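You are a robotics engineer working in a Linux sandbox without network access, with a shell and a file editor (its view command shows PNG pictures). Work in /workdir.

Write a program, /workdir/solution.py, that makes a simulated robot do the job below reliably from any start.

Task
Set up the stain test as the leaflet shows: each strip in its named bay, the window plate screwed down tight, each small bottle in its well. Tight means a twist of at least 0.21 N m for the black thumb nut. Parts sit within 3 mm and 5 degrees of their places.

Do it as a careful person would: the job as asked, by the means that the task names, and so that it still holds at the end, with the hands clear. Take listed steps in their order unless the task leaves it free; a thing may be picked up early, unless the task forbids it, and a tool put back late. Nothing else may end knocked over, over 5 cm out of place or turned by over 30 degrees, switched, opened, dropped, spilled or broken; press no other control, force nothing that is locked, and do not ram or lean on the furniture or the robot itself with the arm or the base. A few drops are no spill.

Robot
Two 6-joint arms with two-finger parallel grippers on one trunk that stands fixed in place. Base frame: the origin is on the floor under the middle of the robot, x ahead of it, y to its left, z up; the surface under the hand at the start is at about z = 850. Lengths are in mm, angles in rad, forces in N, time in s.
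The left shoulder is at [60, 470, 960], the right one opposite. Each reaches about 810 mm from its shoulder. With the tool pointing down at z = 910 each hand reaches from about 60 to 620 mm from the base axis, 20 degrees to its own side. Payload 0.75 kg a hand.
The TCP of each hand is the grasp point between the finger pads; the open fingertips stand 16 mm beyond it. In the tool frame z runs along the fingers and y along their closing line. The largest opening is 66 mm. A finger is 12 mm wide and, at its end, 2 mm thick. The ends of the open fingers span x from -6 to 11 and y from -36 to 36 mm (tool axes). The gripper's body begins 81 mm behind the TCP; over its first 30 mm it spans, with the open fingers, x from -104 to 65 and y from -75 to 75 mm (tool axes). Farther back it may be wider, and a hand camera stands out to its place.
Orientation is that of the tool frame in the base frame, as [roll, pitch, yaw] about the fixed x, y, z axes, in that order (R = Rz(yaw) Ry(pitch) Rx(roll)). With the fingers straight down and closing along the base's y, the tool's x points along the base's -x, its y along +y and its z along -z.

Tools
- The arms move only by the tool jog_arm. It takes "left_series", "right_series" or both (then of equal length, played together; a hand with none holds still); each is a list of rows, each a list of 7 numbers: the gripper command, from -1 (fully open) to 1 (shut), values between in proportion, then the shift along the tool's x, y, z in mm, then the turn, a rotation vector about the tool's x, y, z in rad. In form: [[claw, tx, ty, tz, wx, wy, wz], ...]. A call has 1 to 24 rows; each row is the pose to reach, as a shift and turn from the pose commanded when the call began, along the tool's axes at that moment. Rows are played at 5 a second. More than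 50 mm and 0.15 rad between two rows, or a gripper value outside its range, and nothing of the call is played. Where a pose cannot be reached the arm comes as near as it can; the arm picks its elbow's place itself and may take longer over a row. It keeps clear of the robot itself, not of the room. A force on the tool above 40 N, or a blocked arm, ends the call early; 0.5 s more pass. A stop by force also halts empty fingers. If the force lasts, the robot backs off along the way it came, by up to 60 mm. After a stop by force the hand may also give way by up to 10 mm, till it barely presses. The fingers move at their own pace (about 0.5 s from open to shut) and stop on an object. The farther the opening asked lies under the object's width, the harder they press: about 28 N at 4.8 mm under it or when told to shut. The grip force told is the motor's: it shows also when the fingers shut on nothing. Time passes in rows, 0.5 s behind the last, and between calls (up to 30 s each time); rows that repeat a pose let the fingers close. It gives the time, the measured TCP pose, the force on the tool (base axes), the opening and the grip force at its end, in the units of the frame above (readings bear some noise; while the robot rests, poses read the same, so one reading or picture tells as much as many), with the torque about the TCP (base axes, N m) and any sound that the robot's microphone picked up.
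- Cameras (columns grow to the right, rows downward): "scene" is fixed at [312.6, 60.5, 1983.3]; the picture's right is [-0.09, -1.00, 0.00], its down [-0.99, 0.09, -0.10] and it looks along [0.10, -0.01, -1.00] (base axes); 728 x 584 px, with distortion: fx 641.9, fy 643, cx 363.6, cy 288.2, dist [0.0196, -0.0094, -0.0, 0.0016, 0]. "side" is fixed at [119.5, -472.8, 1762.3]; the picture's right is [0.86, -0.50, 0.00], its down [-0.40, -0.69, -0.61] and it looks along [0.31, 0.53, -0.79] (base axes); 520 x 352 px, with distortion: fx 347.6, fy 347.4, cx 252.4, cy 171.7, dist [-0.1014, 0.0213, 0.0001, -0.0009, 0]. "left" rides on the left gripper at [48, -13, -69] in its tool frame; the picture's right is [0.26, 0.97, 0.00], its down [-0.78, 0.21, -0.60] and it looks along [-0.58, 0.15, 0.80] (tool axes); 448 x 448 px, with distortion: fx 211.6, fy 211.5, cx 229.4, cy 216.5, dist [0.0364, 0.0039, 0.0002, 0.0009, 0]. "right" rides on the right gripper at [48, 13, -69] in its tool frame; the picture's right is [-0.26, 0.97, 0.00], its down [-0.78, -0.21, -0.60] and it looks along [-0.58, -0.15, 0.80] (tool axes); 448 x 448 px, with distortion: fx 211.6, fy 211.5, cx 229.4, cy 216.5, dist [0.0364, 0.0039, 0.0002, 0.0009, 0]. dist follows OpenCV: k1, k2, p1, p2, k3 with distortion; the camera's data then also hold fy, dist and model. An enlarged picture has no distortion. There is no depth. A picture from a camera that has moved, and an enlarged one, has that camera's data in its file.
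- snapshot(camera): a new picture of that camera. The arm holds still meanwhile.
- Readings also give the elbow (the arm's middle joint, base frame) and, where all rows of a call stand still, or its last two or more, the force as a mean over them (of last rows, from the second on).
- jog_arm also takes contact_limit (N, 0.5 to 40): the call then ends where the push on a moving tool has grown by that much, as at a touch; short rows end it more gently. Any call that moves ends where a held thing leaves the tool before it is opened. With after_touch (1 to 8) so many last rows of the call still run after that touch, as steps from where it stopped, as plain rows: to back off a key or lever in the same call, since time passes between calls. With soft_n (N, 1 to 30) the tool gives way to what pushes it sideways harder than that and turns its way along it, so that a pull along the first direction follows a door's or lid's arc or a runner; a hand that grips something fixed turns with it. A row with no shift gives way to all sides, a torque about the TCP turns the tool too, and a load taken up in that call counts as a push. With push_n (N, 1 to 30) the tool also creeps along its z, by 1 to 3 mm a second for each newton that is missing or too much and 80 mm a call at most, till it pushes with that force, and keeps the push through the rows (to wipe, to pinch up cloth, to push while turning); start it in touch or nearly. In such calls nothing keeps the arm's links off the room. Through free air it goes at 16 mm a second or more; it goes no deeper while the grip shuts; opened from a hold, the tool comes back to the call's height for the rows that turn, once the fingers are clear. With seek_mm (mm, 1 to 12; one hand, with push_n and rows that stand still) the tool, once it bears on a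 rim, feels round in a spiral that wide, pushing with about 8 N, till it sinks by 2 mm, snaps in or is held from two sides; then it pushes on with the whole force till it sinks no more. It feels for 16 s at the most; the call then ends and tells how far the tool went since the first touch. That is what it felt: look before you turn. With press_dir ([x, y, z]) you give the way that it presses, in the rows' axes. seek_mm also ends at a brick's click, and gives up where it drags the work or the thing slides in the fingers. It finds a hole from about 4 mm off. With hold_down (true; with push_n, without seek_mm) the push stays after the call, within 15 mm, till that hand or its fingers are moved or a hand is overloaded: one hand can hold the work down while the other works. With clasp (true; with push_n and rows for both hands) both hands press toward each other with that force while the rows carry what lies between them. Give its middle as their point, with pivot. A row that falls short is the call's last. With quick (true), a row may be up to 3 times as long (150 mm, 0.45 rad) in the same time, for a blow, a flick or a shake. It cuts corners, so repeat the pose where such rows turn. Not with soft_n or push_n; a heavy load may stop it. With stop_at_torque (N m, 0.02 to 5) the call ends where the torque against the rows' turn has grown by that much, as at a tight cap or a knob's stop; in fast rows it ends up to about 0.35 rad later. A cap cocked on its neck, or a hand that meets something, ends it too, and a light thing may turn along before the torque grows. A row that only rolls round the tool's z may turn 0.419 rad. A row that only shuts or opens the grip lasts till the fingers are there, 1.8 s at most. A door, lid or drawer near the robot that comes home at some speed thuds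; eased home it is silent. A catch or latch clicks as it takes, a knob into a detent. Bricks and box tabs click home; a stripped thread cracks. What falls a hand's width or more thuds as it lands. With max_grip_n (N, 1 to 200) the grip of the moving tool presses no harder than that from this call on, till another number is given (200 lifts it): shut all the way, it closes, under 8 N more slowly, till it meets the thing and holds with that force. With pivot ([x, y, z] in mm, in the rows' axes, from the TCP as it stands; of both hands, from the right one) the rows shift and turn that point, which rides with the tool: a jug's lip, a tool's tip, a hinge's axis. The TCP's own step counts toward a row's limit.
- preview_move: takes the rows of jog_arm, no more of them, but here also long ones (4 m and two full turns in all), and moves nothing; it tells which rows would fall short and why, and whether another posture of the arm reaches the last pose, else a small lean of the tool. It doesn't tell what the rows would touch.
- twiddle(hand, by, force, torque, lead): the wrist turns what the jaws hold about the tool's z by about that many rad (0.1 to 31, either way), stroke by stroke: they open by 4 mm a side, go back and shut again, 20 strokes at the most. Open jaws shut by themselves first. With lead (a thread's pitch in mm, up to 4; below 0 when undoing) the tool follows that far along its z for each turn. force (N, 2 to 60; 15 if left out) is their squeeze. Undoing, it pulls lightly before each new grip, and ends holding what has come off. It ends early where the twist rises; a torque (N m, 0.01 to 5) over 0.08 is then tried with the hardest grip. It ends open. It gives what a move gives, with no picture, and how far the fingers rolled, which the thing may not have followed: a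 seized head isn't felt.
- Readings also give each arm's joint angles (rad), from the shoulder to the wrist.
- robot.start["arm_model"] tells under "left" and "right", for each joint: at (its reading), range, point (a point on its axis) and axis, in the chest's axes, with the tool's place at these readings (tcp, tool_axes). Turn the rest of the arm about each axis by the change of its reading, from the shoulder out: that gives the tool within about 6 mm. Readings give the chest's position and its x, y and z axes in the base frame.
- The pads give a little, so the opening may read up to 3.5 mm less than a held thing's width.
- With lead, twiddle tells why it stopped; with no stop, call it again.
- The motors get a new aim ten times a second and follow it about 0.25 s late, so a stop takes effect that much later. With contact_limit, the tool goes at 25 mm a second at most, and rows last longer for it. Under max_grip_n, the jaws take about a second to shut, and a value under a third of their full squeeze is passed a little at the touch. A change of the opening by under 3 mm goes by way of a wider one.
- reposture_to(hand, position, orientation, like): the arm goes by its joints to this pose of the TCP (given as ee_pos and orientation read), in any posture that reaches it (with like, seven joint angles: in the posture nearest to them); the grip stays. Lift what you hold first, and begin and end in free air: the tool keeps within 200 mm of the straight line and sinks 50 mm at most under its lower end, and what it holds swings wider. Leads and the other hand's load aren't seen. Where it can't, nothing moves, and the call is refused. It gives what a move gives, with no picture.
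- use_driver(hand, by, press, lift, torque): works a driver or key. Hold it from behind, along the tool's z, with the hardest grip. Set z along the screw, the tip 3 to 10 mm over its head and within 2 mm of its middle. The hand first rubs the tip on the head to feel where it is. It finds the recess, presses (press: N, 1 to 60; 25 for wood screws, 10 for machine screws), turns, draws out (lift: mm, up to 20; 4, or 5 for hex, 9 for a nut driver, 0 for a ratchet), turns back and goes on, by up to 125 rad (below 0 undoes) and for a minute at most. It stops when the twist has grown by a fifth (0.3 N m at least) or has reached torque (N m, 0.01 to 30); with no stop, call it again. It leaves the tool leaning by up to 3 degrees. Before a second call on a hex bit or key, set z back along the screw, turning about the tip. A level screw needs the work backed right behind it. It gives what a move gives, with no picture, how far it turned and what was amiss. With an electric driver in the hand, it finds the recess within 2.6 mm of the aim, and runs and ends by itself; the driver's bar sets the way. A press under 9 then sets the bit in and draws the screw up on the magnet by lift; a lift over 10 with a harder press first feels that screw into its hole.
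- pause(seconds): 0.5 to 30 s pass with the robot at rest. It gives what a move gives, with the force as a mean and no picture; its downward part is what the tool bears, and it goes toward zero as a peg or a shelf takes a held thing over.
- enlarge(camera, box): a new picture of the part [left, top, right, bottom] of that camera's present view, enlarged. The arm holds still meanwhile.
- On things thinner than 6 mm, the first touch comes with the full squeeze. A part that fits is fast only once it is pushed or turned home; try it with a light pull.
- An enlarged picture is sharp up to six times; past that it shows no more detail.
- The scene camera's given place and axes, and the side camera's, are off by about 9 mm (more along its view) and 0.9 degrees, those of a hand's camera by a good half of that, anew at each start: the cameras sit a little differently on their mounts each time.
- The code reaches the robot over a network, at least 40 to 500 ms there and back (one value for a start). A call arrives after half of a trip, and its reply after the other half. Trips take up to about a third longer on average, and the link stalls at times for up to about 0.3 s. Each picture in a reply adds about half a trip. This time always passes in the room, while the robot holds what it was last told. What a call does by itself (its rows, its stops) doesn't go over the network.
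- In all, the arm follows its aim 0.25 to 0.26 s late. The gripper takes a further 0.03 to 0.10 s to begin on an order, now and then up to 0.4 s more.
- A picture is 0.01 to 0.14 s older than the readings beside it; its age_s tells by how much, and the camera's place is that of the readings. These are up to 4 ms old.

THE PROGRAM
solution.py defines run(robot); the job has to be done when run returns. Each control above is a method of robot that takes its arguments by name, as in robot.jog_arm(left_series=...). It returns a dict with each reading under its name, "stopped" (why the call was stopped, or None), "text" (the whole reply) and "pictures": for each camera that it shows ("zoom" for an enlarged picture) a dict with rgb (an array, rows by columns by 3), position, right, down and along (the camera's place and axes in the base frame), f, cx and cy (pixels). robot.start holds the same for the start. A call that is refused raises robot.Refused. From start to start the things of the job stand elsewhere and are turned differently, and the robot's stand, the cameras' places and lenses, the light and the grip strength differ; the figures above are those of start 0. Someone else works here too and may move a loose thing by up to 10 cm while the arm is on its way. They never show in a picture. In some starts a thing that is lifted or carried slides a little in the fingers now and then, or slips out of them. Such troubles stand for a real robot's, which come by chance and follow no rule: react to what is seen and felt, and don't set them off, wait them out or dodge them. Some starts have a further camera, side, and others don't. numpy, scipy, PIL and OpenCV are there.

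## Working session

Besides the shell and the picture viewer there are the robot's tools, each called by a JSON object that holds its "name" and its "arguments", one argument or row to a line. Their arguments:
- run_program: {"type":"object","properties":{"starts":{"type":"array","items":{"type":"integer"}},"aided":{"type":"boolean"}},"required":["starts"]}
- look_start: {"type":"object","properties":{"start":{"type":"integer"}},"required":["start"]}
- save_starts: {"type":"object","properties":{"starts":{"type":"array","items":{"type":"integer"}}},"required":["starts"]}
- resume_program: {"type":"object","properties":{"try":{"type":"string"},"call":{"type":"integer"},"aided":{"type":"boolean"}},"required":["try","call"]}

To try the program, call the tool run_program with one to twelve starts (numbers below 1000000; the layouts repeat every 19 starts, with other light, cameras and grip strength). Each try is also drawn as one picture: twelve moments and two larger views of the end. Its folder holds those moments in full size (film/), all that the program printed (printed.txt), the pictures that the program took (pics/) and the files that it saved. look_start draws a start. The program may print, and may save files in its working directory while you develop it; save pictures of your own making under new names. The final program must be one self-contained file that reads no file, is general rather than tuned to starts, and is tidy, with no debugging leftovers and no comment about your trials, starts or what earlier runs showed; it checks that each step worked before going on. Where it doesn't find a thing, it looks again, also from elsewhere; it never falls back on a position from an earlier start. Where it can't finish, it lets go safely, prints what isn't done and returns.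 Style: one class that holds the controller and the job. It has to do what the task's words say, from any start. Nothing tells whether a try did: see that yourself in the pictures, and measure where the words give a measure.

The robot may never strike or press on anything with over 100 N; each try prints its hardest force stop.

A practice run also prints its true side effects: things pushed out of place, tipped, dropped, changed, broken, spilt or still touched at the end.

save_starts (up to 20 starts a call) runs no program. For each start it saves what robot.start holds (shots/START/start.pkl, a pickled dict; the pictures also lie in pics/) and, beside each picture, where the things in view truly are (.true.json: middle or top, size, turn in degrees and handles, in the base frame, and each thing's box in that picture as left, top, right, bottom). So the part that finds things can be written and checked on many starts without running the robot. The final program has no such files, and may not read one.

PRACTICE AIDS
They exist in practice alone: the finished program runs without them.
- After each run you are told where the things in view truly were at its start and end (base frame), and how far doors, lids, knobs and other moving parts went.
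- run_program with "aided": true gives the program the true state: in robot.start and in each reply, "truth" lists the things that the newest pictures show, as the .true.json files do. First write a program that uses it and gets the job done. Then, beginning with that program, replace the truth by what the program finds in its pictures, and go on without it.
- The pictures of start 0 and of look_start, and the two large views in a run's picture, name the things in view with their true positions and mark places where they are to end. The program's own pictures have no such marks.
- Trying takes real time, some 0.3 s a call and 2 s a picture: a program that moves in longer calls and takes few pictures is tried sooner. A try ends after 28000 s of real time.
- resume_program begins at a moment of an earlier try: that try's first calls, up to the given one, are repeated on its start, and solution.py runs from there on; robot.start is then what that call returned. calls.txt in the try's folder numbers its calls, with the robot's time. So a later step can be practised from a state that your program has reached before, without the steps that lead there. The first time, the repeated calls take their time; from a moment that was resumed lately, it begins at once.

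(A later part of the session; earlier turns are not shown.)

```bash
cd /workdir; cat src/h1_move.py src/h2_see.py
```

```text
    # ------------------------------------------------------------ moving

    def send(self, arm, aims, hold=1, **options):
        """Plays the tool's aims as rows. Tells whether a stop on torque ended them; other stops are setbacks."""
        rows, last = [], arm.aim
        for aim in aims:
            step = gap(last, aim)
            n = int(max(norm(step[:3]) / 48, norm(step[3:]) / 0.145)) + 1
            rows += [blend(last, aim, (i + 1) / n) for i in range(n)]
            last = aim
        rows += [last] * hold
        while rows:
            count = 24 if len(rows) <= 24 else 20
            part, rows = rows[:count], rows[count:]
            series = [np.r_[arm.grip, T[:3, 3], rot_log(T[:3, :3])].tolist() for T in inv(arm.aim) @ part]
            stopped = self.call("jog_arm", **{arm.hand + "_series": series}, **options)["stopped"]
            arm.aim = forward(arm.hand, self.joints(arm.hand)) if stopped else part[-1]
            if stopped and "stop_at_torque" in options and "torque" in stopped:
                return True
            if stopped:
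                raise Setback(f"the {arm.hand} arm was stopped: {stopped}")
        return False

    def anchor(self, arm):
        """Sets the arm's aim anew where it stands, so that the program and the robot agree on it."""
        aim = forward(arm.hand, np.maximum(self.joints(arm.hand) + arm.bias, JOINT_LOW - 0.1))
        self.call("reposture_to", hand=arm.hand, position=aim[:3, 3].tolist(),
                  orientation=Rotation.from_matrix(aim[:3, :3]).as_euler("xyz").tolist(),
                  like=list(self.reading[arm.hand + "_joint angles"]))
        arm.aim = aim

    def grip(self, arm, opening):
        arm.grip = grip_for(opening)
        self.send(arm, [], hold=2)

    def swing(self, arm, postures):
        """Goes by the joints through postures."""
        aims, last, q = [], inverse(arm.hand, arm.aim), self.joints(arm.hand)
        for posture in postures:
            goal = posture + arm.bias + BAND * np.sign(posture - q)
            n = int(np.abs((goal - last) * LEVERS).max() / 38) + 1
            aims += list(forward(arm.hand, np.linspace(last, goal, n + 1)[[*range(1, n + 1), n]]))
            last, q = goal, posture
        self.send(arm, aims)
        if np.abs(self.lead(arm) - arm.bias).max() > 0.08:
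            raise Setback(f"the {arm.hand} arm did not get where it was sent")

    def line(self, arm, *poses, step=8, push=0.0, drag=0.0, free=True, **options):
        """Goes straight through poses, each joint's aim leading it by its friction.

        With push it bears down with that force, and with drag it also pulls along its way with that force."""
        last = q = self.joints(arm.hand)
        lead, aims, start = arm.bias if push else self.lead(arm), [], self.tool(arm)
        for T in poses:
            d = gap(start, T)
            force = drag * np.r_[d[:2] / max(norm(d[:2]), 1), 0] - push * UP
            n = int(max(norm(d[:3]), 200 * norm(d[3:])) / step) + 1
            for goal in motor_angles(arm, np.array([blend(start, T, (i + 1) / n) for i in range(n)])):
                if leeway(goal).min() < -0.1:
                    raise Setback(f"the {arm.hand} arm can't reach that far")
                moves = np.abs(goal - last) > SLACK
                lead, last = np.where(moves, arm.bias + BAND * np.sign(goal - last), lead), np.where(moves, goal, last)
                if push:
                    lead[1], last = arm.bias[1] + BAND[1], goal
                aims.append(last + lead + jacobian(arm.hand, goal)[:3].T @ force / STIFFNESS)
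            start = T
        tight = self.send(arm, forward(arm.hand, np.array(aims)), **options)
        if free and not push:
            self.learn(arm, lead, last != q)
        return tight

    def learn(self, arm, expected, moved):
        """Corrects each joint's bias from where it came to rest in free air."""
        lead, at_edge = self.lead(arm), np.abs(expected - arm.bias) > 0.95 * BAND
        bias = arm.bias + 0.7 * np.where(at_edge & moved, lead - expected, 0)
        arm.bias = np.clip(np.clip(bias, lead - 1.3 * BAND - 0.002, lead + 1.3 * BAND + 0.002), -0.06, 0.06)

    def settle(self, arm, T, mm=1.0, deg=0.5, tries=3, step=10):
        """Goes straight to T and trims the joints till the tool is that near it."""
        bias = arm.bias
        self.line(arm, T, step=step)
        scale = np.array([mm, mm, max(mm, 2), max(deg, 1) * DEG, max(deg, 1) * DEG, deg * DEG])
        for _ in range(tries):
            q, miss = self.joints(arm.hand), gap(self.tool(arm), T) / scale
            if np.abs(miss).max() < 1:
                break
            J = jacobian(arm.hand, q) / scale[:, None]
            change = np.linalg.solve(J.T @ J + np.diag(1 / EASE ** 2), J.T @ miss)
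            moves, lead = np.abs(change) > SLACK, arm.bias + BAND * np.sign(change)
            self.send(arm, [forward(arm.hand, q + np.where(moves, change + lead, self.lead(arm)))])
            self.learn(arm, lead, moves)
            if self.tool(arm)[2, 3] > T[2, 3] + 9 and miss[2] * scale[2] < -9:
                arm.bias = bias
                raise Blocked(f"something holds up the {arm.hand} hand")

    def raised(self, arm, T, height):
        """The pose above T from which the shoulder alone brings the tool down to it."""
        q = motor_angles(arm, T)
        q[1] += height / jacobian(arm.hand, q)[2, 1]
        return true_tool(arm, q)

    def rise(self, arm, height=RISE):
        """Lifts the tool straight up, as far as the arm reaches."""
        T = self.tool(arm)
        up = shifted(T, height * UP)
        if leeway(motor_angles(arm, up)).min() < 0:
            up = self.raised(arm, T, height)
        lead = np.where(np.arange(6) == 1, arm.bias - BAND, self.lead(arm))
        self.send(arm, [forward(arm.hand, self.joints(arm.hand) + lead)])
        self.line(arm, up, step=12)

    def obstacles(self, arm, *but, margin=0.0):
        """What an arm has to keep clear of: shapes, poses and margins."""
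        other = next(a for a in self.arms if a is not arm)
        centres, radii = arm_balls(other, self.joints(other.hand)[None], self.tool(other)[None], OPENING)
        bodies = self.bench + [(block((centres[0] - radii[:, None]).min(0), (centres[0] + radii[:, None]).max(0)), np.eye(4))]
        bodies += [(block(at - [80, 80, 200], at + [80, 80, 40]), np.eye(4)) for at in SHOULDER.values()]
        return ([(shape, pose, margin) for shape, pose in bodies]
                + [(t.shape, t.pose, margin + (0 if t.mounted or t is self.plank else 3))
                   for t in self.known(arm.load, *but)])

    def detours(self, start, goal):
        """Ways between two postures, as lists of postures between them, the shorter ones first."""
        def lifted(q, by, scatter=0.0):
            q = q + by * np.array([0, -1.2, 0.5, 0, 0.7, 0]) + scatter * self.random.normal(size=6) * [1, 0.5, 1, 1, 1, 1]
            return np.clip(q, JOINT_LOW + 0.05, JOINT_HIGH - 0.05)

        yield []
        for by in (0.08, 0.16, 0.26, 0.4, 0.6):
            yield from ([lifted((start + goal) / 2, by)], [lifted(start, by)], [lifted(goal, by)],
                        [lifted(start, by), lifted(goal, by)])
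        for by in np.linspace(0.1, 0.6, 80):
            yield [lifted(q, by * self.random.uniform(0.3, 1), by / 3) for q in (start, (start + goal) / 2, goal)]

    def travel(self, arm, goal):
        """Goes to a posture by a way on which the arm and its load keep their distance from everything."""
        self.anchor(arm)
        start, effects = self.joints(arm.hand), error_effects(arm, goal)[:3]
        doubt = 2 * np.sqrt(np.linalg.eigvalsh(effects @ arm.cov @ effects.T)[-1])
        obstacles = self.obstacles(arm, margin=max(0.0, doubt - 10))
        load = apply(arm.in_hand, arm.load.outline) if arm.load else np.zeros((0, 3))
        best, least = None, np.inf
        for between in self.detours(start, goal):
            way = [start, *between, goal]
            q = np.vstack([np.linspace(a, b, int(np.abs((b - a) * LEVERS).max() / 18) + 2) for a, b in zip(way, way[1:])])
            centres, radii = arm_balls(arm, q, true_tool(arm, q), self.opening(arm), load)
            room = gaps(centres, radii, obstacles)
            wanted = np.minimum(22, np.min([room[i] + 0.25 * norm(centres - centres[i], axis=-1) for i in (0, -1)], 0))
            short = (wanted - room).max()
            if short < least:
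                best, least = way[1:], short
            if short < 2:
                break
        if least > 12:
            raise Setback(f"no clear way for the {arm.hand} arm")
        self.swing(arm, best)

    def park(self, arm):
        if np.abs(self.joints(arm.hand) - PARKED[arm.hand]).max() > 0.1:
            self.travel(arm, PARKED[arm.hand])

    # ------------------------------------------------------------ seeing

    def backdrop(self, *but):
        """The bodies that may hide a thing or lie behind it in a picture."""
        return [(t.shape, self.pose_of(t)) for t in self.known(*but)] + self.bench[:1]

    def snapshot(self, camera):
        view = make_view(self.call("snapshot", camera=camera)["pictures"][camera])
        view.camera = camera
        return view

    def hand_view(self, arm):
        """A picture from the hand at rest. The arm's local errors grow unsure with the way gone since the last one."""
        for _ in range(4):
            view, q = self.snapshot(arm.hand), self.joints(arm.hand)
            if norm((forward(arm.hand, q) @ arm.given_mount - view.pose)[:3, 3]) < 1.2:
                break
            self.call("pause", seconds=0.6)
        keep, scale = np.exp(-np.abs((q - arm.seen_at) * LEVERS).sum() / 800), np.ones(30)
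        scale[LOCAL], arm.seen_at = keep, q
        arm.errors, arm.cov = arm.errors * scale, arm.cov * np.outer(scale, scale)
        arm.cov[LOCAL, LOCAL] += np.diag(ERROR_SPREAD[LOCAL] ** 2) * (1.05 - keep ** 2)
        view.pose, view.riders = self.tool(arm) @ arm.mount, [(finger_shape(self.opening(arm)), inv(arm.mount))]
        return view

    def relocate(self, thing, pose):
        if thing is self.plank:
            for part in self.loose:
                if part.mounted:
                    part.pose = pose @ inv(thing.pose) @ part.pose
        thing.pose = pose

    def observe(self, arm, view, thing, cov):
        """Fits a thing in the hand's picture, and shares what is amiss between its pose and the arm's errors."""
        T, centre = self.tool(arm), thing.pose[:3, 3]
        J = move_twist(T[:3, 3], centre) @ error_effects(arm, self.joints(arm.hand))
        both = cov + J @ arm.cov @ J.T
        parts = [thing] + [strip for strip in self.strips if strip.mounted and thing is self.plank]
        found = fit([view], [(part.shape, part.pose) for part in parts], self.backdrop(*parts), centre, both)
        if found.share < 0.55 or found.count < 15:
            return False
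        gain, seen = arm.cov @ J.T @ inv(both), inv(found.D @ thing.pose) @ T
        arm.errors, arm.cov = arm.errors - gain @ found.twist, arm.cov - gain @ (both - found.cov) @ gain.T
        self.relocate(thing, motion(cov @ inv(both) @ found.twist, centre) @ thing.pose)
        arm.errors[LOCAL] += gap(self.tool(arm), thing.pose @ seen)
        view.pose = self.tool(arm) @ arm.mount
        return True

    def see_plank(self, arm):
        """Takes a picture from the hand and fits the plank in it, unless little of the plank is in sight."""
        view = self.hand_view(arm)
        view.sight = len(outline_samples(view, [(self.plank.shape, self.plank.pose)], self.backdrop(self.plank)).points)
        if not self.observe(arm, view, self.plank, STANDING) and view.sight > 40:
            if not self.observe(arm, view, self.plank, 400 * STANDING):
                raise Setback("the plank is not where it was")
        return view

    def see_load(self, arm, view):
        """Measures how the load lies between the pads, where it can only slide and pivot; small moves are likelier."""
        thing, T, best, most = arm.load, self.tool(arm), None, 0.45
        pose, pads = T @ arm.in_hand, apply(T, [4.8, 0, 8])
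        guesses = [(0, 0, 0.4, 0), (0, 0, 2, 0.08), (0, 0, 7, 0.15)]
        guesses += [(slide, 0, 4, 0.15) for slide in np.arange(9, apply(pose, thing.corners)[:, 2].max() - pads[2], 9)]
        guesses += [(0, pivot * side, 5, 0.2) for pivot in (15, 30, 45, 60) for side in (1, -1)]
        for slide, pivot, mm, handicap in guesses:
            if most > min(0.8, 0.95 - handicap):
                break
            guess = motion(np.r_[-slide * UP, pivot * DEG * T[:3, 1]], pads) @ pose
            found = fit([view], [(thing.shape, guess)], self.backdrop(thing), pads,
                        turned(spread([mm, 0.25, mm], [0.25, 1.6 * mm, 0.15]), T[:3, :3]), tries=2)
            if found.share - handicap > most:
                best, most = found.D @ guess, found.share - handicap
        if best is not None:
            arm.in_hand = inv(T) @ best
        return best is not None

    def look_at(self, arm, target, distance, turn=0.0, sight=(0, 0, 1)):
        """Brings target into the hand camera's line of sight, that far off or farther, the hand turned by about turn."""
        away, arm.grip = target - SHOULDER[arm.hand], grip_for(OPENING)
        ways = np.array(list(product(np.arange(-45, 46, 15), np.arange(-20, 41, 10)))) * DEG
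        T = np.array([frame(rot_z(np.arctan2(away[1], away[0]) + yaw) @ rot([0, -lean, 0]) @ DOWN) for yaw, lean in ways])
        for distance in np.arange(distance, 450, 40):
            poses = shifted(T, target - T[:, :3, :3] @ apply(arm.mount, distance * unit(sight)))
            cost = strain(arm, poses) + crowding(arm, poses, OPENING, self.obstacles(arm, margin=distance / 10), [0])
            if np.isfinite(cost.min()):
                return self.travel(arm, motor_angles(arm, poses[(cost + ((ways[:, 0] - turn) / 0.3) ** 2).argmin()]))
        raise Blocked(f"the {arm.hand} hand can't get a view")

    def see_fingers(self, arm):
        """Learns from the fingers in its picture where the hand's camera really sits."""
        self.call("pause", seconds=1.0)
        view, fingers = self.snapshot(arm.hand), finger_shape(self.opening(arm))
        given, best, most = inv(forward(arm.hand, self.joints(arm.hand))) @ view.pose, None, 0.75
        for depth in (0, 6, -6, 12, -12, 18, -18):
            view.pose = given @ flat(0, 0, depth)
            found = fit([view], [(fingers, np.eye(4))], [], view.pose[:3, 3], spread(4.5, 0.35))
            if found.share > most:
                best, most = inv(found.D) @ view.pose, found.share
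            if most > 0.9:
                break
        if best is None:
            raise Setback(f"the {arm.hand} camera does not show the fingers clearly")
        arm.given_mount, arm.mount = given, best

    def calibrate(self, arm):
        """Learns an arm's errors from three looks at the plank."""
        for y, distance, turn in ((110, 320, self.random.uniform(-0.2, 0.2)), (60, 230, 0.6), (130, 190, -0.6)):
            self.look_at(arm, apply(self.plank.pose, [0, SIDE[arm.hand] * y, PLANK_TOP]), distance, turn)
            if arm.given_mount is None:
                self.see_fingers(arm)
            self.see_plank(arm)
        arm.calibrated = True
        self.park(arm)

    def guesses(self, view, tint, thing, others):
        """Poses at which a view may show a thing, each with a handicap: where it last was, and where its colour lies."""
        if thing.pose is not None:
            yield thing.pose, 0
        marks = marks_of(tint, thing.material)
        if thing is self.plank:
            marks = np.max([marks, marks_of(tint, "red"), marks_of(tint, "yellow"), 0.6 * marks_of(tint, "black")], 0)
        else:
            marks = marks * ~covered(view, others)
        part = thing.shape[0]
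        z = TABLE + self.rest.size[2] * (thing is self.plate)
        heights = z + part.centre[2] + np.array([0, part.half[2]])
        places = footprints(view, marks, 2 * part.half[:2], heights, table_top(self.bare))
        for score, x, y, yaw in places:
            yield flat(x, y, z, wrap(yaw, np.pi)), 0.4 * (places[0][0] - score) + 0.15 * (thing.pose is not None)

    def search(self, view, tint, thing, others):
        """The pose that best explains a thing's colour and outline in a view, or None."""
        is_plank, best, most = thing is self.plank, None, 0.55
        cov = spread([6, 6, 15], [0.7, 0.7, 4]) if is_plank else spread([5, 5, 0.1], [0.1, 0.1, 6])
        for pose, handicap in self.guesses(view, tint, thing, others):
            found = fit([view], [(thing.shape, pose)], others, pose[:3, 3], cov, tries=2)
            if found.share - handicap > most and (is_plank or overlap(thing, found.D @ pose, [self.plank]) < 0.12):
                best, most = found.D @ pose, found.share - handicap
            if most > 0.82 and (pose is thing.pose or not is_plank):
                break
        return best

    def fixed_view(self, camera):
        """A picture from a fixed camera, and its tints. The plank tells the first time where the camera really sits."""
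        view = self.snapshot(camera)
        view.pose, tint = self.camera_fixes.get(camera, np.eye(4)) @ view.pose, tints(view)
        if self.bare is None:
            self.bare = bare_table(view, tint)
        if camera not in self.camera_fixes:
            seen = self.search(view, tint, self.plank, [])
            if seen is None:
                raise Setback(f"the {camera} camera does not show the plank")
            if self.plank.pose is None:
                self.plank.pose = flat(*seen[:2, 3], TABLE, yaw_of(seen))
            self.camera_fixes[camera] = self.plank.pose @ inv(seen)
            view.pose = self.camera_fixes[camera] @ view.pose
        if not self.bench:
            self.bench = bench(self.plank.pose, leaflet_offset(view, tint, self.plank.pose))
        return view, tint

    def other_views(self):
        """Pictures of the table from elsewhere than above: from the side, if there is such a camera, and from the hands."""
        if "side" in self.robot.start["pictures"]:
            yield self.fixed_view("side")
        for arm in self.arms:
            for x, y in ((-60, 130), (-60, 400), (100, 350)):
                self.look_at(arm, apply(self.plank.pose, [x, SIDE[arm.hand] * y, 0]), 370)
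                view = self.hand_view(arm)
                yield view, tints(view)
            self.park(arm)

    def survey(self):
        """Parks the arms, and finds the plank and every thing that can still move."""
        for arm in self.arms:
            self.park(arm)
        view, tint = self.fixed_view("scene")
        self.bare = bare_table(view, tint)
        seen = self.search(view, tint, self.plank, [(t.shape, t.pose) for t in self.loose if t.mounted])
        if seen is not None and norm((seen - self.plank.pose)[:2, 3]) + 200 * abs(yaw_of(seen @ inv(self.plank.pose))) > 9:
            self.relocate(self.plank, flat(*seen[:2, 3], TABLE, yaw_of(seen)))
        for thing in self.loose:
            if not thing.mounted and not thing.doubtful:
                self.find(view, tint, thing)
        if self.rest.pose is not None and (self.plate.doubtful or norm((self.plate.pose - self.rest.pose)[:3, 3]) > 15):
            seen = self.search(view, tint, self.rest, self.backdrop(self.rest))
            self.rest.pose = self.rest.pose if seen is None else seen
        if not all(arm.calibrated for arm in self.arms):
            return
        for thing in sorted(self.loose, key=lambda thing: thing.mounted):
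            if thing.doubtful or (thing.mounted and not self.stays_put(view, thing)):
                self.in_order = False
                self.track_down(thing, view, tint)
        if self.in_order:
            self.orderly_sight = view
            for thing in self.loose:
                thing.orderly_pose = thing.pose

    def find(self, view, tint, thing):
        """Finds a thing where it was, or standing elsewhere on the table."""
        thing.pose = self.search(view, tint, thing, self.backdrop(thing))
        thing.doubtful = thing.pose is None
        if thing is self.plate and not thing.doubtful and abs(thing.pose[2, 3] - TABLE - self.rest.size[2]) < 1:
            self.rest.pose = shifted(thing.pose, -self.rest.size[2] * UP)

    def stays_put(self, view, thing):
        """Whether a mounted thing is held in its place, or else is still seen there."""
        held = [(self.strips, self.plate.mounted), ([self.plate], any(nut.mounted for nut in self.nuts)), (self.nuts, thing.turns > 1)]
        return (any(fast and any(thing is t for t in things) for things, fast in held)
                or fit([view], [(thing.shape, thing.pose)], self.backdrop(thing), thing.pose[:3, 3], spread([2, 2, 0.1], 0.5)).share > 0.4)

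    def lying_guesses(self, view, marks, thing):
        """Poses in which a thing may have come to lie where a view shows marks, the best marked first."""
        others, guesses = self.known(thing), []
        for rest in thing.rests:
            size, height = np.ptp(apply(rest, thing.shape[0].corners), axis=0), TABLE + apply(rest, thing.centre)[2]
            for _, x, y, yaw in footprints(view, marks, size[:2], [height, height + size[2] / 2], table_top(self.bare)):
                sight = (view.pose[:3, 3] - [x, y, height]) / (view.pose[2, 3] - height)
                for turn, level in product(np.arange(0, 360, 180 if size.max() > 40 else 45) * DEG, (None, 0, 60)):
                    pose = lying = flat(x, y, TABLE, yaw + turn) @ rest
                    for _ in range(0 if level is None else 2):
                        lying = fallen(thing, shifted(pose, level * sight), others)
                        level = apply(lying, thing.centre)[2] - height
                    if overlap(thing, lying, others) < 0.15 and not any(alike(thing, lying, other) for other in guesses):
                        guesses.append(lying)
        return sorted(guesses, key=lambda pose: -coverage(view, marks, thing, pose))

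    def look_round(self, target):
        """Two pictures of a place from different sides, clear of the fingers, by the nearer hand that can get them."""
        views = []
        for arm in sorted(self.arms, key=lambda arm: norm(SHOULDER[arm.hand] - target)):
            for turn in (0.7, -0.7)[len(views):]:
                with suppress(Blocked):
                    self.look_at(arm, target, 200, turn, sight=(0, -0.45, 1))
                    views.append(self.hand_view(arm))
                    self.observe(arm, views[-1], self.plank, 4 * STANDING)
            self.park(arm)
        return views

    def best_pose(self, thing, guesses, views, view, marks):
        """The pose, near one of the guesses, that close views and the marks in a far one bear out best, with its score."""
        others, backdrop = self.known(thing), self.backdrop(thing)

        def judged(pose, cov, bonus=0.0):
            found = fit(views + [view], [(thing.shape, pose)], backdrop, apply(pose, thing.centre), cov, tries=2)
            pose, edges = found.D @ pose, found.count / (found.count / max(found.share, 0.01) + 40)
            unlikely = 1.5 * overlap(thing, pose, others) + max(heights_over(thing, pose, others).min() - 3, 0) / 30
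            return edges + coverage(view, marks, thing, pose) / 2 - unlikely + bonus, pose

        ranked = [judged(pose, spread([6, 6, 1], [0.7, 0.7, 10]), 0.05) for pose in guesses]
        for i in range(120):
            ranked.sort(key=lambda result: -result[0])
            if ranked[0][0] > 1.3 - i / 500:
                break
            pose, draw = ranked[min(i % 3 * i % 5, len(ranked) - 1)][1], self.random.normal(size=7)
            centre = apply(pose, thing.centre)
            loose_way = (15 * unit(view.pose[:3, 3] - centre), thing.size[0] / 6 * pose[:3, 0])[i % 7 > 4]
            pose = motion(draw[:6] * [3, 3, 3, 0.2, 0.2, 0.1] + np.r_[draw[6] * loose_way, 0, 0, 0], centre) @ pose
            ranked.append(judged(fallen(thing, pose, others) if i % 2 else pose, spread(7, 10)))
        return max(ranked, key=lambda result: result[0])

    def traces(self, view, tint, thing):
        """Marks of where a thing may lie: its colour; over other things, what has changed since all was in order."""
        marks, before = marks_of(tint, thing.material), self.orderly_sight
        if before is None or view.camera != before.camera:
            return marks * ~covered(view, self.backdrop())
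        changes = np.clip(np.abs(view.smooth - before.smooth).max(-1) / 16 - 0.5, 0, 1)
        was_there = ndimage.binary_dilation(covered(view, [(thing.shape, thing.orderly_pose)]), iterations=2)
        on_table = np.maximum(marks, 0.8 * changes * ~looks_bare(tint))
        return np.where(was_there, marks, np.where(covered(view, self.backdrop()), changes, on_table))

    def track_down(self, thing, view, tint):
        """Finds a thing that may lie anywhere and anyhow."""
        last, thing.pose, thing.mounted, thing.doubtful = thing.pose, None, False, True
        for view, tint in itertools.chain([(view, tint)], self.other_views()):
            marks = self.traces(view, tint, thing)
            guesses = self.lying_guesses(view, marks, thing) + [last] * (last is not None)
            results = [(0.8, None)]
            while guesses and coverage(view, marks, thing, guesses[0]) > 0.3 and len(results) < 4 and results[-1][0] < 1.15:
                place = apply(guesses[0], thing.centre)
                near = np.array([norm(apply(pose, thing.centre) - place) < 60 for pose in guesses])
                results.append(self.best_pose(thing, list(compress(guesses, near)), self.look_round(place), view, marks))
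                guesses = list(compress(guesses, ~near))
            if (pose := max(results, key=lambda result: result[0])[1]) is not None:
                thing.doubtful = False
                return self.note_seat(thing, levelled(thing, pose))
        raise Setback(f"the {thing.name} is not to be seen")
```

```bash
cd /workdir; cat src/h3_plan.py src/h4_carry.py
```

```text
    # ------------------------------------------------------------ planning carries

    def spots(self, thing, near, rest=np.eye(4)):
        """Poses at which a thing can be set down for a while, at those places on the table that near picks."""
        cells = TABLE_GRID[::7, ::7][self.bare[::7, ::7] > thing.size[1] / 2 + 8]
        yaws = np.arange(0, 360, 30) if tilt_of(rest) else np.arange(24 // len(thing.variants)) * 15
        poses = np.reshape([flat(x, y, TABLE, yaw * DEG) @ rest for x, y in cells[near(cells)] for yaw in yaws], (-1, 4, 4))
        points = thing.outline @ np.swapaxes(poses[:, :2, :3], 1, 2) + poses[:, None, :2, 3]
        room = ndimage.map_coordinates(self.bare, np.moveaxis((points - TABLE_GRID[0, 0]) / CELL, -1, 0), order=0)
        return list(poses[room.min(1) > 12])

    def hand_over_spots(self, thing):
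        """Where both arms may reach a thing: on the table, or for a strip also on the plate while that waits."""
        spots = self.spots(thing, lambda cells: np.max([norm(cells - at[:2], axis=1) for at in SHOULDER.values()], 0) < 760)
        plate = self.plate.pose
        if thing.material in BAYS and not self.plate.mounted and tilt_of(plate) < 2 * DEG:
            spots += [plate @ flat(x, 0, self.plate.size[2]) for x in range(-75, 76, 15)]
        return spots

    def turning_spots(self, thing):
        """Open places well within an arm's reach, where a thing can be set down in any way that it can lie."""
        def open_and_handy(cells):
            room = np.minimum(ndimage.map_coordinates(self.bare, (cells - TABLE_GRID[0, 0]).T / CELL, order=0), 110)
            merits = [room - np.abs(norm(cells - at[:2], axis=1) - 440) / 2 for at in SHOULDER.values()]
            return np.concatenate([np.argsort(-merit)[:20:4] for merit in merits])

        return [spot for rest in thing.rests for spot in self.spots(thing, open_and_handy, rest)]

    def finger_room(self, thing, pose):
        """How wide the fingers open for a thing at a pose: on the plank there is little room."""
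        return min(OPENING, thing.size[1] + (10 if apply(pose, thing.corners)[:, 2].min() > TABLE + 30 else 22))

    def plan(self, thing, ends):
        """The next carry of a thing toward one of the ends, or None.

        A hard carry is weighed against chains of carries in which the thing is handed over, or even turned over."""
        carry = self.first_carry(thing, ends, [], thing.spares[:0])
        if not carry or carry.total > EXTRA_CARRY + 2 + 3 * bool(self.holder(thing)):
            spots = self.hand_over_spots(thing)
            carry = self.first_carry(thing, ends, spots, thing.spares[:0])
            if not carry or carry.total > 4 * EXTRA_CARRY:
                carry = self.first_carry(thing, ends, spots + self.turning_spots(thing), thing.spares)
        return carry

    def first_carry(self, thing, ends, spots, spares):
        """The first carry of the cheapest chain to one of the ends, with stops at spots, or None.

        The room round a spot is worked out only once the spot is part of the cheapest chain."""
        holder, rolls = self.holder(thing), thing.rolls
        grasps, grasp_costs = np.r_[thing.grasps, spares], np.r_[thing.grasp_costs, np.full(len(spares), 2.5)]
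        if holder:
            grasps, grasp_costs, rolls = np.r_[grasps, [inv(holder.in_hand)]], np.r_[grasp_costs, 0], rolls[:0]
        starts = [thing.pose @ motion(np.r_[0, 0, 15 * abs(roll), roll, 0, 0], 12 * UP) for roll in rolls]
        poses, ways = starts + ends + spots, thing.variants[:, None] @ grasps
        nodes = np.split(np.arange(len(poses)), np.cumsum([len(starts), len(ends)]))
        costs = np.array([[work_strain(arm, pose @ ways) + grasp_costs / 2 for arm in self.arms] for pose in poses])
        costs[nodes[0]] += (rolls[:, None, None, None] / (7 * DEG)) ** 2
        costs[nodes[1]] *= 1.5
        costs += USUAL_CROWDING
        obstacles, checked = [self.obstacles(arm, thing) for arm in self.arms], set()
        unchecked = set(nodes[0]) | {nodes[1][0]}
        while unchecked:
            for node, i in product(unchecked, range(2)):
                at, possible = thing.pose if node < len(starts) else poses[node], np.isfinite(costs[node, i])
                if possible.any():
                    cost = crowding(self.arms[i], poses[node] @ ways[possible], self.finger_room(thing, at),
                                    obstacles[i] + [(thing.shape, at, 0)], leave=thing.leave + 3 * bool(holder))
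                    costs[node, i][possible] += cost - USUAL_CROWDING
            checked |= unchecked
            best = costs.min(2).reshape(len(poses), -1)
            paid = best[nodes[0]].min(0, initial=np.inf)
            if holder:
                paid[(HANDS.index(holder.hand) + 1) * len(grasps) - 1] = 0
            total, carries = cheapest_chain(best, paid, nodes[1], nodes[2])
            unchecked = {node for _, node in carries} - checked if np.isfinite(total) else set()
        if not np.isfinite(total):
            return None
        (way, end), (i, g) = carries[0], divmod(carries[0][0], len(grasps))
        variant = lambda node: thing.variants[costs[node, i, :, g].argmin()]
        carry = Record(arm=self.arms[i], grasp=grasps[g], target=poses[end] @ variant(end), last=len(carries) == 1,
                       total=total, count=len(carries))
        if not holder:
            start = best[nodes[0], way].argmin()
            carry.pose, carry.tool = thing.pose @ variant(start), poses[start] @ variant(start) @ grasps[g]
        return carry

    def plan_drag(self, thing, way):
        """The arm, and the tool's pose on top of a thing, with which it is best slid along a way."""
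        tip = apply(thing.pose, thing.centre)
        tip[2] = floor_under(tip[None], [thing])[0]
        T = np.array([flat(*tip, yaw * DEG) @ grasp(lean * DEG, 0, 0) for yaw in range(0, 360, 15) for lean in range(0, 46, 5)])
        costs = np.zeros((2, len(T)))
        for (arm, cost), shift in product(zip(self.arms, costs), way[np.linspace(0, len(way) - 1, 6).astype(int)]):
            poses, possible = shifted(T, shift), np.isfinite(cost)
            if possible.any():
                room = crowding(arm, poses[possible], 0, self.obstacles(arm, thing), leave=thing.leave)
                cost[possible] = np.maximum(cost[possible], work_strain(arm, poses[possible]) + room)
        if not np.isfinite(costs.min()):
            raise Blocked(f"no arm can slide the {thing.name}")
        return self.arms[costs.min(1).argmin()], T[costs.min(0).argmin()]

    # ------------------------------------------------------------ taking and placing

    def back_off(self, thing):
        """How far the empty hand comes in along its fingers, so as to start clear of the thing."""
        return max(BACK_OFF, thing.size[2] - 65)

    def see_target(self, arm, thing):
        """Looks from the hand at the thing that it is about to take."""
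        heading = {10: 10, 24: 0.1}.get(len(thing.variants), 2) if tilt_of(thing.pose) < 20 * DEG else 3
        if not self.observe(arm, self.hand_view(arm), thing, spread([3, 3, 0.3], [0.2, 0.2, heading])):
            thing.doubtful = True
            raise Setback(f"the {thing.name} is not where it was")

    def take(self, thing, carry):
        """Goes to a thing, looks, grips and lifts it. Tells whether it has it; if not, the carry needs a new plan."""
        arm, thing.pose = carry.arm, carry.pose
        G, opening = inv(thing.pose) @ carry.tool, self.finger_room(thing, thing.pose)
        arm.grip = grip_for(opening)
        self.travel(arm, motor_angles(arm, standoff(arm, carry.tool, self.back_off(thing))))
        self.see_target(arm, thing)
        T = (thing.pose @ G)[None]
        cost = work_strain(arm, T) + crowding(arm, T, opening, self.obstacles(arm, thing), leave=thing.leave + 2)
        if not np.isfinite(cost[0]) or norm((T[0] - carry.tool)[:3, 3]) > 20:
            return False
        self.settle(arm, shifted(T[0], RISE * UP), mm=2.5, deg=1.5, tries=2, step=20)
        self.settle(arm, T[0], mm=1.5, deg=0.8, tries=2)
        self.see_target(arm, thing)
        if norm(gap(self.tool(arm), thing.pose @ G)[:3]) > 3.5:
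            self.settle(arm, thing.pose @ G, mm=1.5, deg=0.8, tries=2)
        self.grip(arm, 0)
        width = np.ptp(thing.corners @ carry.grasp[:3, 1])
        if not -4 < self.opening(arm) - (width if width < OPENING else BETWEEN_WINDOWS) < 3:
            thing.doubtful = True
            raise Setback(f"the fingers did not close on the {thing.name}")
        planned = inv(carry.grasp)
        arm.in_hand = motion(gap(planned, inv(self.tool(arm)) @ thing.pose) * [1, 0, 1, 0, 1, 0], planned[:3, 3]) @ planned
        arm.load = thing
        lifted = lambda: (apply(self.pose_of(thing), thing.corners) - apply(thing.pose, thing.corners))[:, 2].min()
        for _ in range(2):
            if lifted() < RISE - 5:
                self.rise(arm, RISE + 10 - max(0, lifted()))
                self.see_load(arm, self.hand_view(arm))
        return True

    def release(self, arm):
        """Lets go of the load and lifts the hand off it."""
        thing = arm.load
        self.send(arm, [forward(arm.hand, self.joints(arm.hand) + arm.bias)])
        thing.pose, arm.load, self.in_order = self.pose_of(thing), None, True
        self.grip(arm, self.finger_room(thing, thing.pose))
        T = self.tool(arm)
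        self.rise(arm)
        self.line(arm, standoff(arm, T, self.back_off(thing)), step=20)

    def hover(self, arm, target):
        """Brings the load above target, and looks before the last stretch whether it has slid in the fingers."""
        self.travel(arm, motor_angles(arm, standoff(arm, target @ inv(arm.in_hand), self.back_off(arm.load) - 20)))
        self.see_load(arm, self.hand_view(arm))
        self.settle(arm, shifted(target @ inv(arm.in_hand), (RISE - 5) * UP), mm=2, deg=1, tries=1)

    def set_down(self, arm, target):
        """Sets the load down on a level surface for a while."""
        thing = arm.load
        self.hover(arm, target)
        view = self.hand_view(arm)
        self.see_load(arm, view)
        on_plate = apply(target, thing.corners)[:, 2].min() > TABLE + 5 and thing is not self.plate
        self.observe(arm, view, self.plate if on_plate else self.plank, STANDING)
        T = target @ inv(arm.in_hand)
        self.settle(arm, self.raised(arm, T, 10), mm=2, deg=1, tries=2)
        self.line(arm, T, push=2.5, step=3, hold=2)
        self.release(arm)
        thing.pose = motion(gap(target, thing.pose) * [1, 1, 0, 0, 0, 1], target[:3, 3]) @ target

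    def misfit(self, thing, pose):
        """How far a thing's base is from its place on the plank: sideways, and upward at its highest corner."""
        local = inv(self.plank.pose @ thing.place) @ pose
        base = thing.corners[thing.corners[:, 2] < 7] * [1, 1, 0]
        return norm(local[:2, 3]), apply(local, base)[:, 2].max()

    def seat_strip(self, arm, target, x, y):
        """Dips one corner of a strip into its bay, slides it into the bay's corner and lays it flat."""
        dipped = motion(np.r_[0, 0, 0, -4 * y, 2 * x, 0] * DEG, np.array([50.0 * x, 25 * y, 0]))
        at = lambda inward, lean=np.eye(4): target @ flat(inward * x, inward * y, 0) @ lean @ inv(arm.in_hand)
        self.settle(arm, self.raised(arm, at(-2.5, dipped), 11), deg=0.4)
        self.line(arm, at(-2.5, dipped), push=2, step=3)
        self.line(arm, at(3, dipped), push=2.5, drag=1, step=1.5, hold=0)
        self.line(arm, at(3), at(1), push=2.5, step=1.5, hold=0)
        self.line(arm, at(0), push=5, step=1.5, hold=2)

    def lower_into(self, arm, target, depth):
        """Lowers the load by depth past the edge that guides it to target, circling where it lands on that edge.

        Each new attempt begins farther aside. Tells whether the load went past the edge."""
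        T, attempt = target @ inv(arm.in_hand), arm.load.attempts % 7
        entry = shifted(T, -1.7 * np.sqrt(attempt) * rot_z(2.4 * (attempt - 1))[:, 0] + depth * UP)
        self.settle(arm, self.raised(arm, entry, 7), mm=0.7, deg=0.25, tries=4)
        for radius in (0, 1.5, 3):
            circle = [shifted(entry, radius * rot_z(i * np.pi / 4)[:, 0]) for i in range(11 if radius else 1)]
            self.line(arm, *circle, push=2.5, drag=0.4 * radius, step=2, hold=2)
            if self.tool(arm)[2, 3] < entry[2, 3] - 3:
                self.line(arm, T, push=2.5, step=4, hold=2)
                return True
        return False

    def shuffle(self, arm, target):
        """Slides the load to and fro across target, bearing down, so that it drops off any ledge."""
        T = target @ inv(arm.in_hand)
        strokes = [shifted(T, 2.5 * side * rot_z(a * DEG)[:, 0]) for a in (45, -45, 0, 90) for side in (1, -1)]
        self.line(arm, *strokes, T, push=3, drag=1.3, step=2, hold=0)
        self.line(arm, T, push=3, hold=2)

    def mount(self, arm, target):
        """Puts the load in its place on the plank, lets go and checks that it sits there."""
        thing, turn = arm.load, inv(self.plank.pose) @ target
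        self.hover(arm, target)
        view = self.see_plank(arm)
        if view.sight < 50 and thing is self.plate:
            self.settle(arm, shifted(self.tool(arm), -40 * self.plank.pose[:3, 0]), tries=0)
            view = self.see_plank(arm)
            self.settle(arm, shifted(self.tool(arm), 40 * self.plank.pose[:3, 0]), tries=0)
            view = self.see_plank(arm)
        for _ in range(4):
            self.see_load(arm, view)
            target = self.plank.pose @ turn
            if thing.material in BAYS:
                self.seat_strip(arm, target, *((1, 1), (-1, -1), (1, -1), (-1, 1))[thing.attempts % 4])
            elif self.lower_into(arm, target, thing.ledges[0] - thing.let_fall) and thing is self.plate:
                self.shuffle(arm, target)
            self.see_load(arm, self.see_plank(arm))
            aside, above = self.misfit(thing, self.pose_of(thing))
            if aside < 5 and above < 0.47 * thing.ledges[0]:
                break
            thing.attempts += 1
            self.rise(arm, thing.ledges[0] + 12)
            view = self.see_plank(arm)
        else:
            raise Setback(f"the {thing.name} does not go into its place")
        self.release(arm)
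        self.check_seat(arm, thing)

    def seated(self, thing, pose):
        """A thing's pose in its place on the plank, turned as in pose."""
        place = self.plank.pose @ thing.place
        return place @ flat(0, 0, 0, yaw_of(inv(place) @ pose))

    def note_seat(self, thing, pose):
        """Takes pose for a thing's, and notes whether it sits in its place there."""
        aside, above = self.misfit(thing, pose) if thing.place is not None else (np.inf, np.inf)
        thing.mounted = aside < 6 and above < max(2.5, 0.4 * thing.ledges[-1]) and tilt_of(pose) < 8 * DEG
        thing.pose = self.seated(thing, pose) if thing.mounted else pose

    def judge_seat(self, thing, views):
        """Judges whether a thing sits in its place or is caught on a ledge, by those of its edges that stay in sight."""
        shape, others = upper_part(thing.shape, min(thing.ledges[0] + 1, thing.size[2] / 2)), self.backdrop(thing)
        seat, best, most = self.seated(thing, thing.pose), None, 0.5
        guesses = [(seat, 0.6, 0)] + [(seat @ lift, 0.6, 0.06) for lift in caught_poses(thing)] + [(seat, 5, 0.14)]
        for pose, mm, handicap in guesses:
            found = fit(views, [(shape, pose)], others, pose[:3, 3], spread([mm, mm, mm / 2], [mm / 3, mm / 3, mm]), 1)
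            if found.share - handicap > most:
                best, most = found.D @ pose, found.share - handicap
        if best is not None:
            self.note_seat(thing, best)
        return best is not None

    def check_seat(self, arm, thing):
        """Looks whether a thing that was let go sits in its place; if it seems not to, also from two other sides."""
        views = [self.see_plank(arm)]
        if not self.judge_seat(thing, views) or not thing.mounted:
            thing.attempts += 1
            self.park(arm)
            if not self.judge_seat(thing, views + self.look_round(apply(thing.pose, thing.centre))):
                thing.doubtful = True
                raise Setback(f"the {thing.name} is not seen in its place")

    def carry(self, thing, ends):
        """Takes a thing, unless a hand has it, and gives the carry that brings it nearer to one of the ends."""
        for _ in range(4):
            carry = self.plan(thing, ends)
            if carry is None:
                raise Blocked(f"no arm can carry the {thing.name}")
            if self.holder(thing):
                return carry
            for arm in self.arms:
                if arm is not carry.arm:
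                    self.park(arm)
            self.take(thing, carry)
        raise Setback(f"the {thing.name} could not be taken")

    def bring(self, thing):
        """Brings a thing to its place on the plank."""
        for _ in range(12):
            if not self.holder(thing):
                self.clear_hands()
                self.survey()
            if thing.mounted:
                return
            ends = [shifted(self.plank.pose @ thing.place, thing.let_fall * UP)]
            try:
                carry = self.carry(thing, ends)
            except Blocked:
                self.recover()
                self.make_room(thing, ends)
                continue
            if carry.last:
                self.mount(carry.arm, carry.target)
            else:
                self.set_down(carry.arm, carry.target)
        raise Setback(f"the {thing.name} does not sit in its place")

    def let_down(self, arm):
        """Lowers a load straight onto whatever is under it, and lets go."""
        if thing := arm.load:
            height = heights_over(thing, self.pose_of(thing), self.known(thing)).min()
            with suppress(Setback):
                self.line(arm, shifted(self.tool(arm), -max(height, 0) * UP), push=2.5, step=6, hold=2)
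            thing.doubtful = True
            if arm.load:
                self.release(arm)

    def clear_hands(self):
        """Sets down whatever a hand holds: near by on the table, where it came from, or else right under the hand."""
        for arm in self.arms:
            if arm.load:
                spots = self.spots(arm.load, lambda cells: norm(cells - self.tool(arm)[:2, 3], axis=1) < 250)
                if carry := self.plan(arm.load, [arm.load.pose] + spots[::len(spots) // 200 + 1]):
                    self.set_down(arm, carry.target)
                self.let_down(arm)

    def drag_clear(self, thing):
        """Slides a strip or a nut under the shut fingertips out of a narrow place on the table."""
        slides = thing.material in (*BAYS, "black") and apply(thing.pose, thing.corners)[:, 2].min() < TABLE + 9
        way = way_out(thing, self.backdrop(thing), self.bare) if slides else None
        if way is None:
            raise Blocked(f"there is no way to slide the {thing.name}")
        arm, T = self.plan_drag(thing, way)
        arm.grip, press = grip_for(0), inv(thing.pose) @ T
        self.travel(arm, motor_angles(arm, standoff(arm, T)))
        self.see_target(arm, thing)
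        T, thing.doubtful = thing.pose @ press, True
        self.settle(arm, self.raised(arm, T, 12), mm=2, deg=1, tries=2)
        self.line(arm, T, push=7, step=3, hold=2)
        self.line(arm, *(shifted(T, shift) for shift in way[::-4][::-1]), push=7, drag=3.5, step=6, hold=3)
        thing.pose, thing.leave = shifted(thing.pose, way[-1]), 0.0
        self.rise(arm)
        self.grip(arm, OPENING)

    def move_neighbour(self, thing, ends):
        """Takes away a neighbour that keeps the hands from a thing."""
        away = lambda other: norm((other.pose - thing.pose)[:2, 3])
        for other in sorted(self.known(thing, self.plank, self.rest, self.plate), key=away):
            if not other.mounted and away(other) < 190:
                pose, other.pose = other.pose, None
                helps, other.pose = self.plan(thing, ends), pose
                if helps:
                    spots = self.spots(other, lambda cells: norm(cells - thing.pose[:2, 3], axis=1) > 190)
                    spots.sort(key=lambda spot: norm((spot - pose)[:2, 3]))
                    carry = self.carry(other, spots[:1200 // len(other.variants)])
                    return self.set_down(carry.arm, carry.target)
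        raise Blocked(f"no neighbour is in the way of the {thing.name}")

    def make_room(self, thing, ends):
        """Helps with a thing that no arm can take or carry on: by moving it or a neighbour, or by narrower margins."""
        if not self.holder(thing):
            with suppress(Blocked):
                return self.drag_clear(thing)
            with suppress(Blocked):
                return self.move_neighbour(thing, ends)
        if thing.leave == 9:
            self.clear_hands()
            thing.doubtful = True
        thing.leave = min(thing.leave + 3, 9)
```

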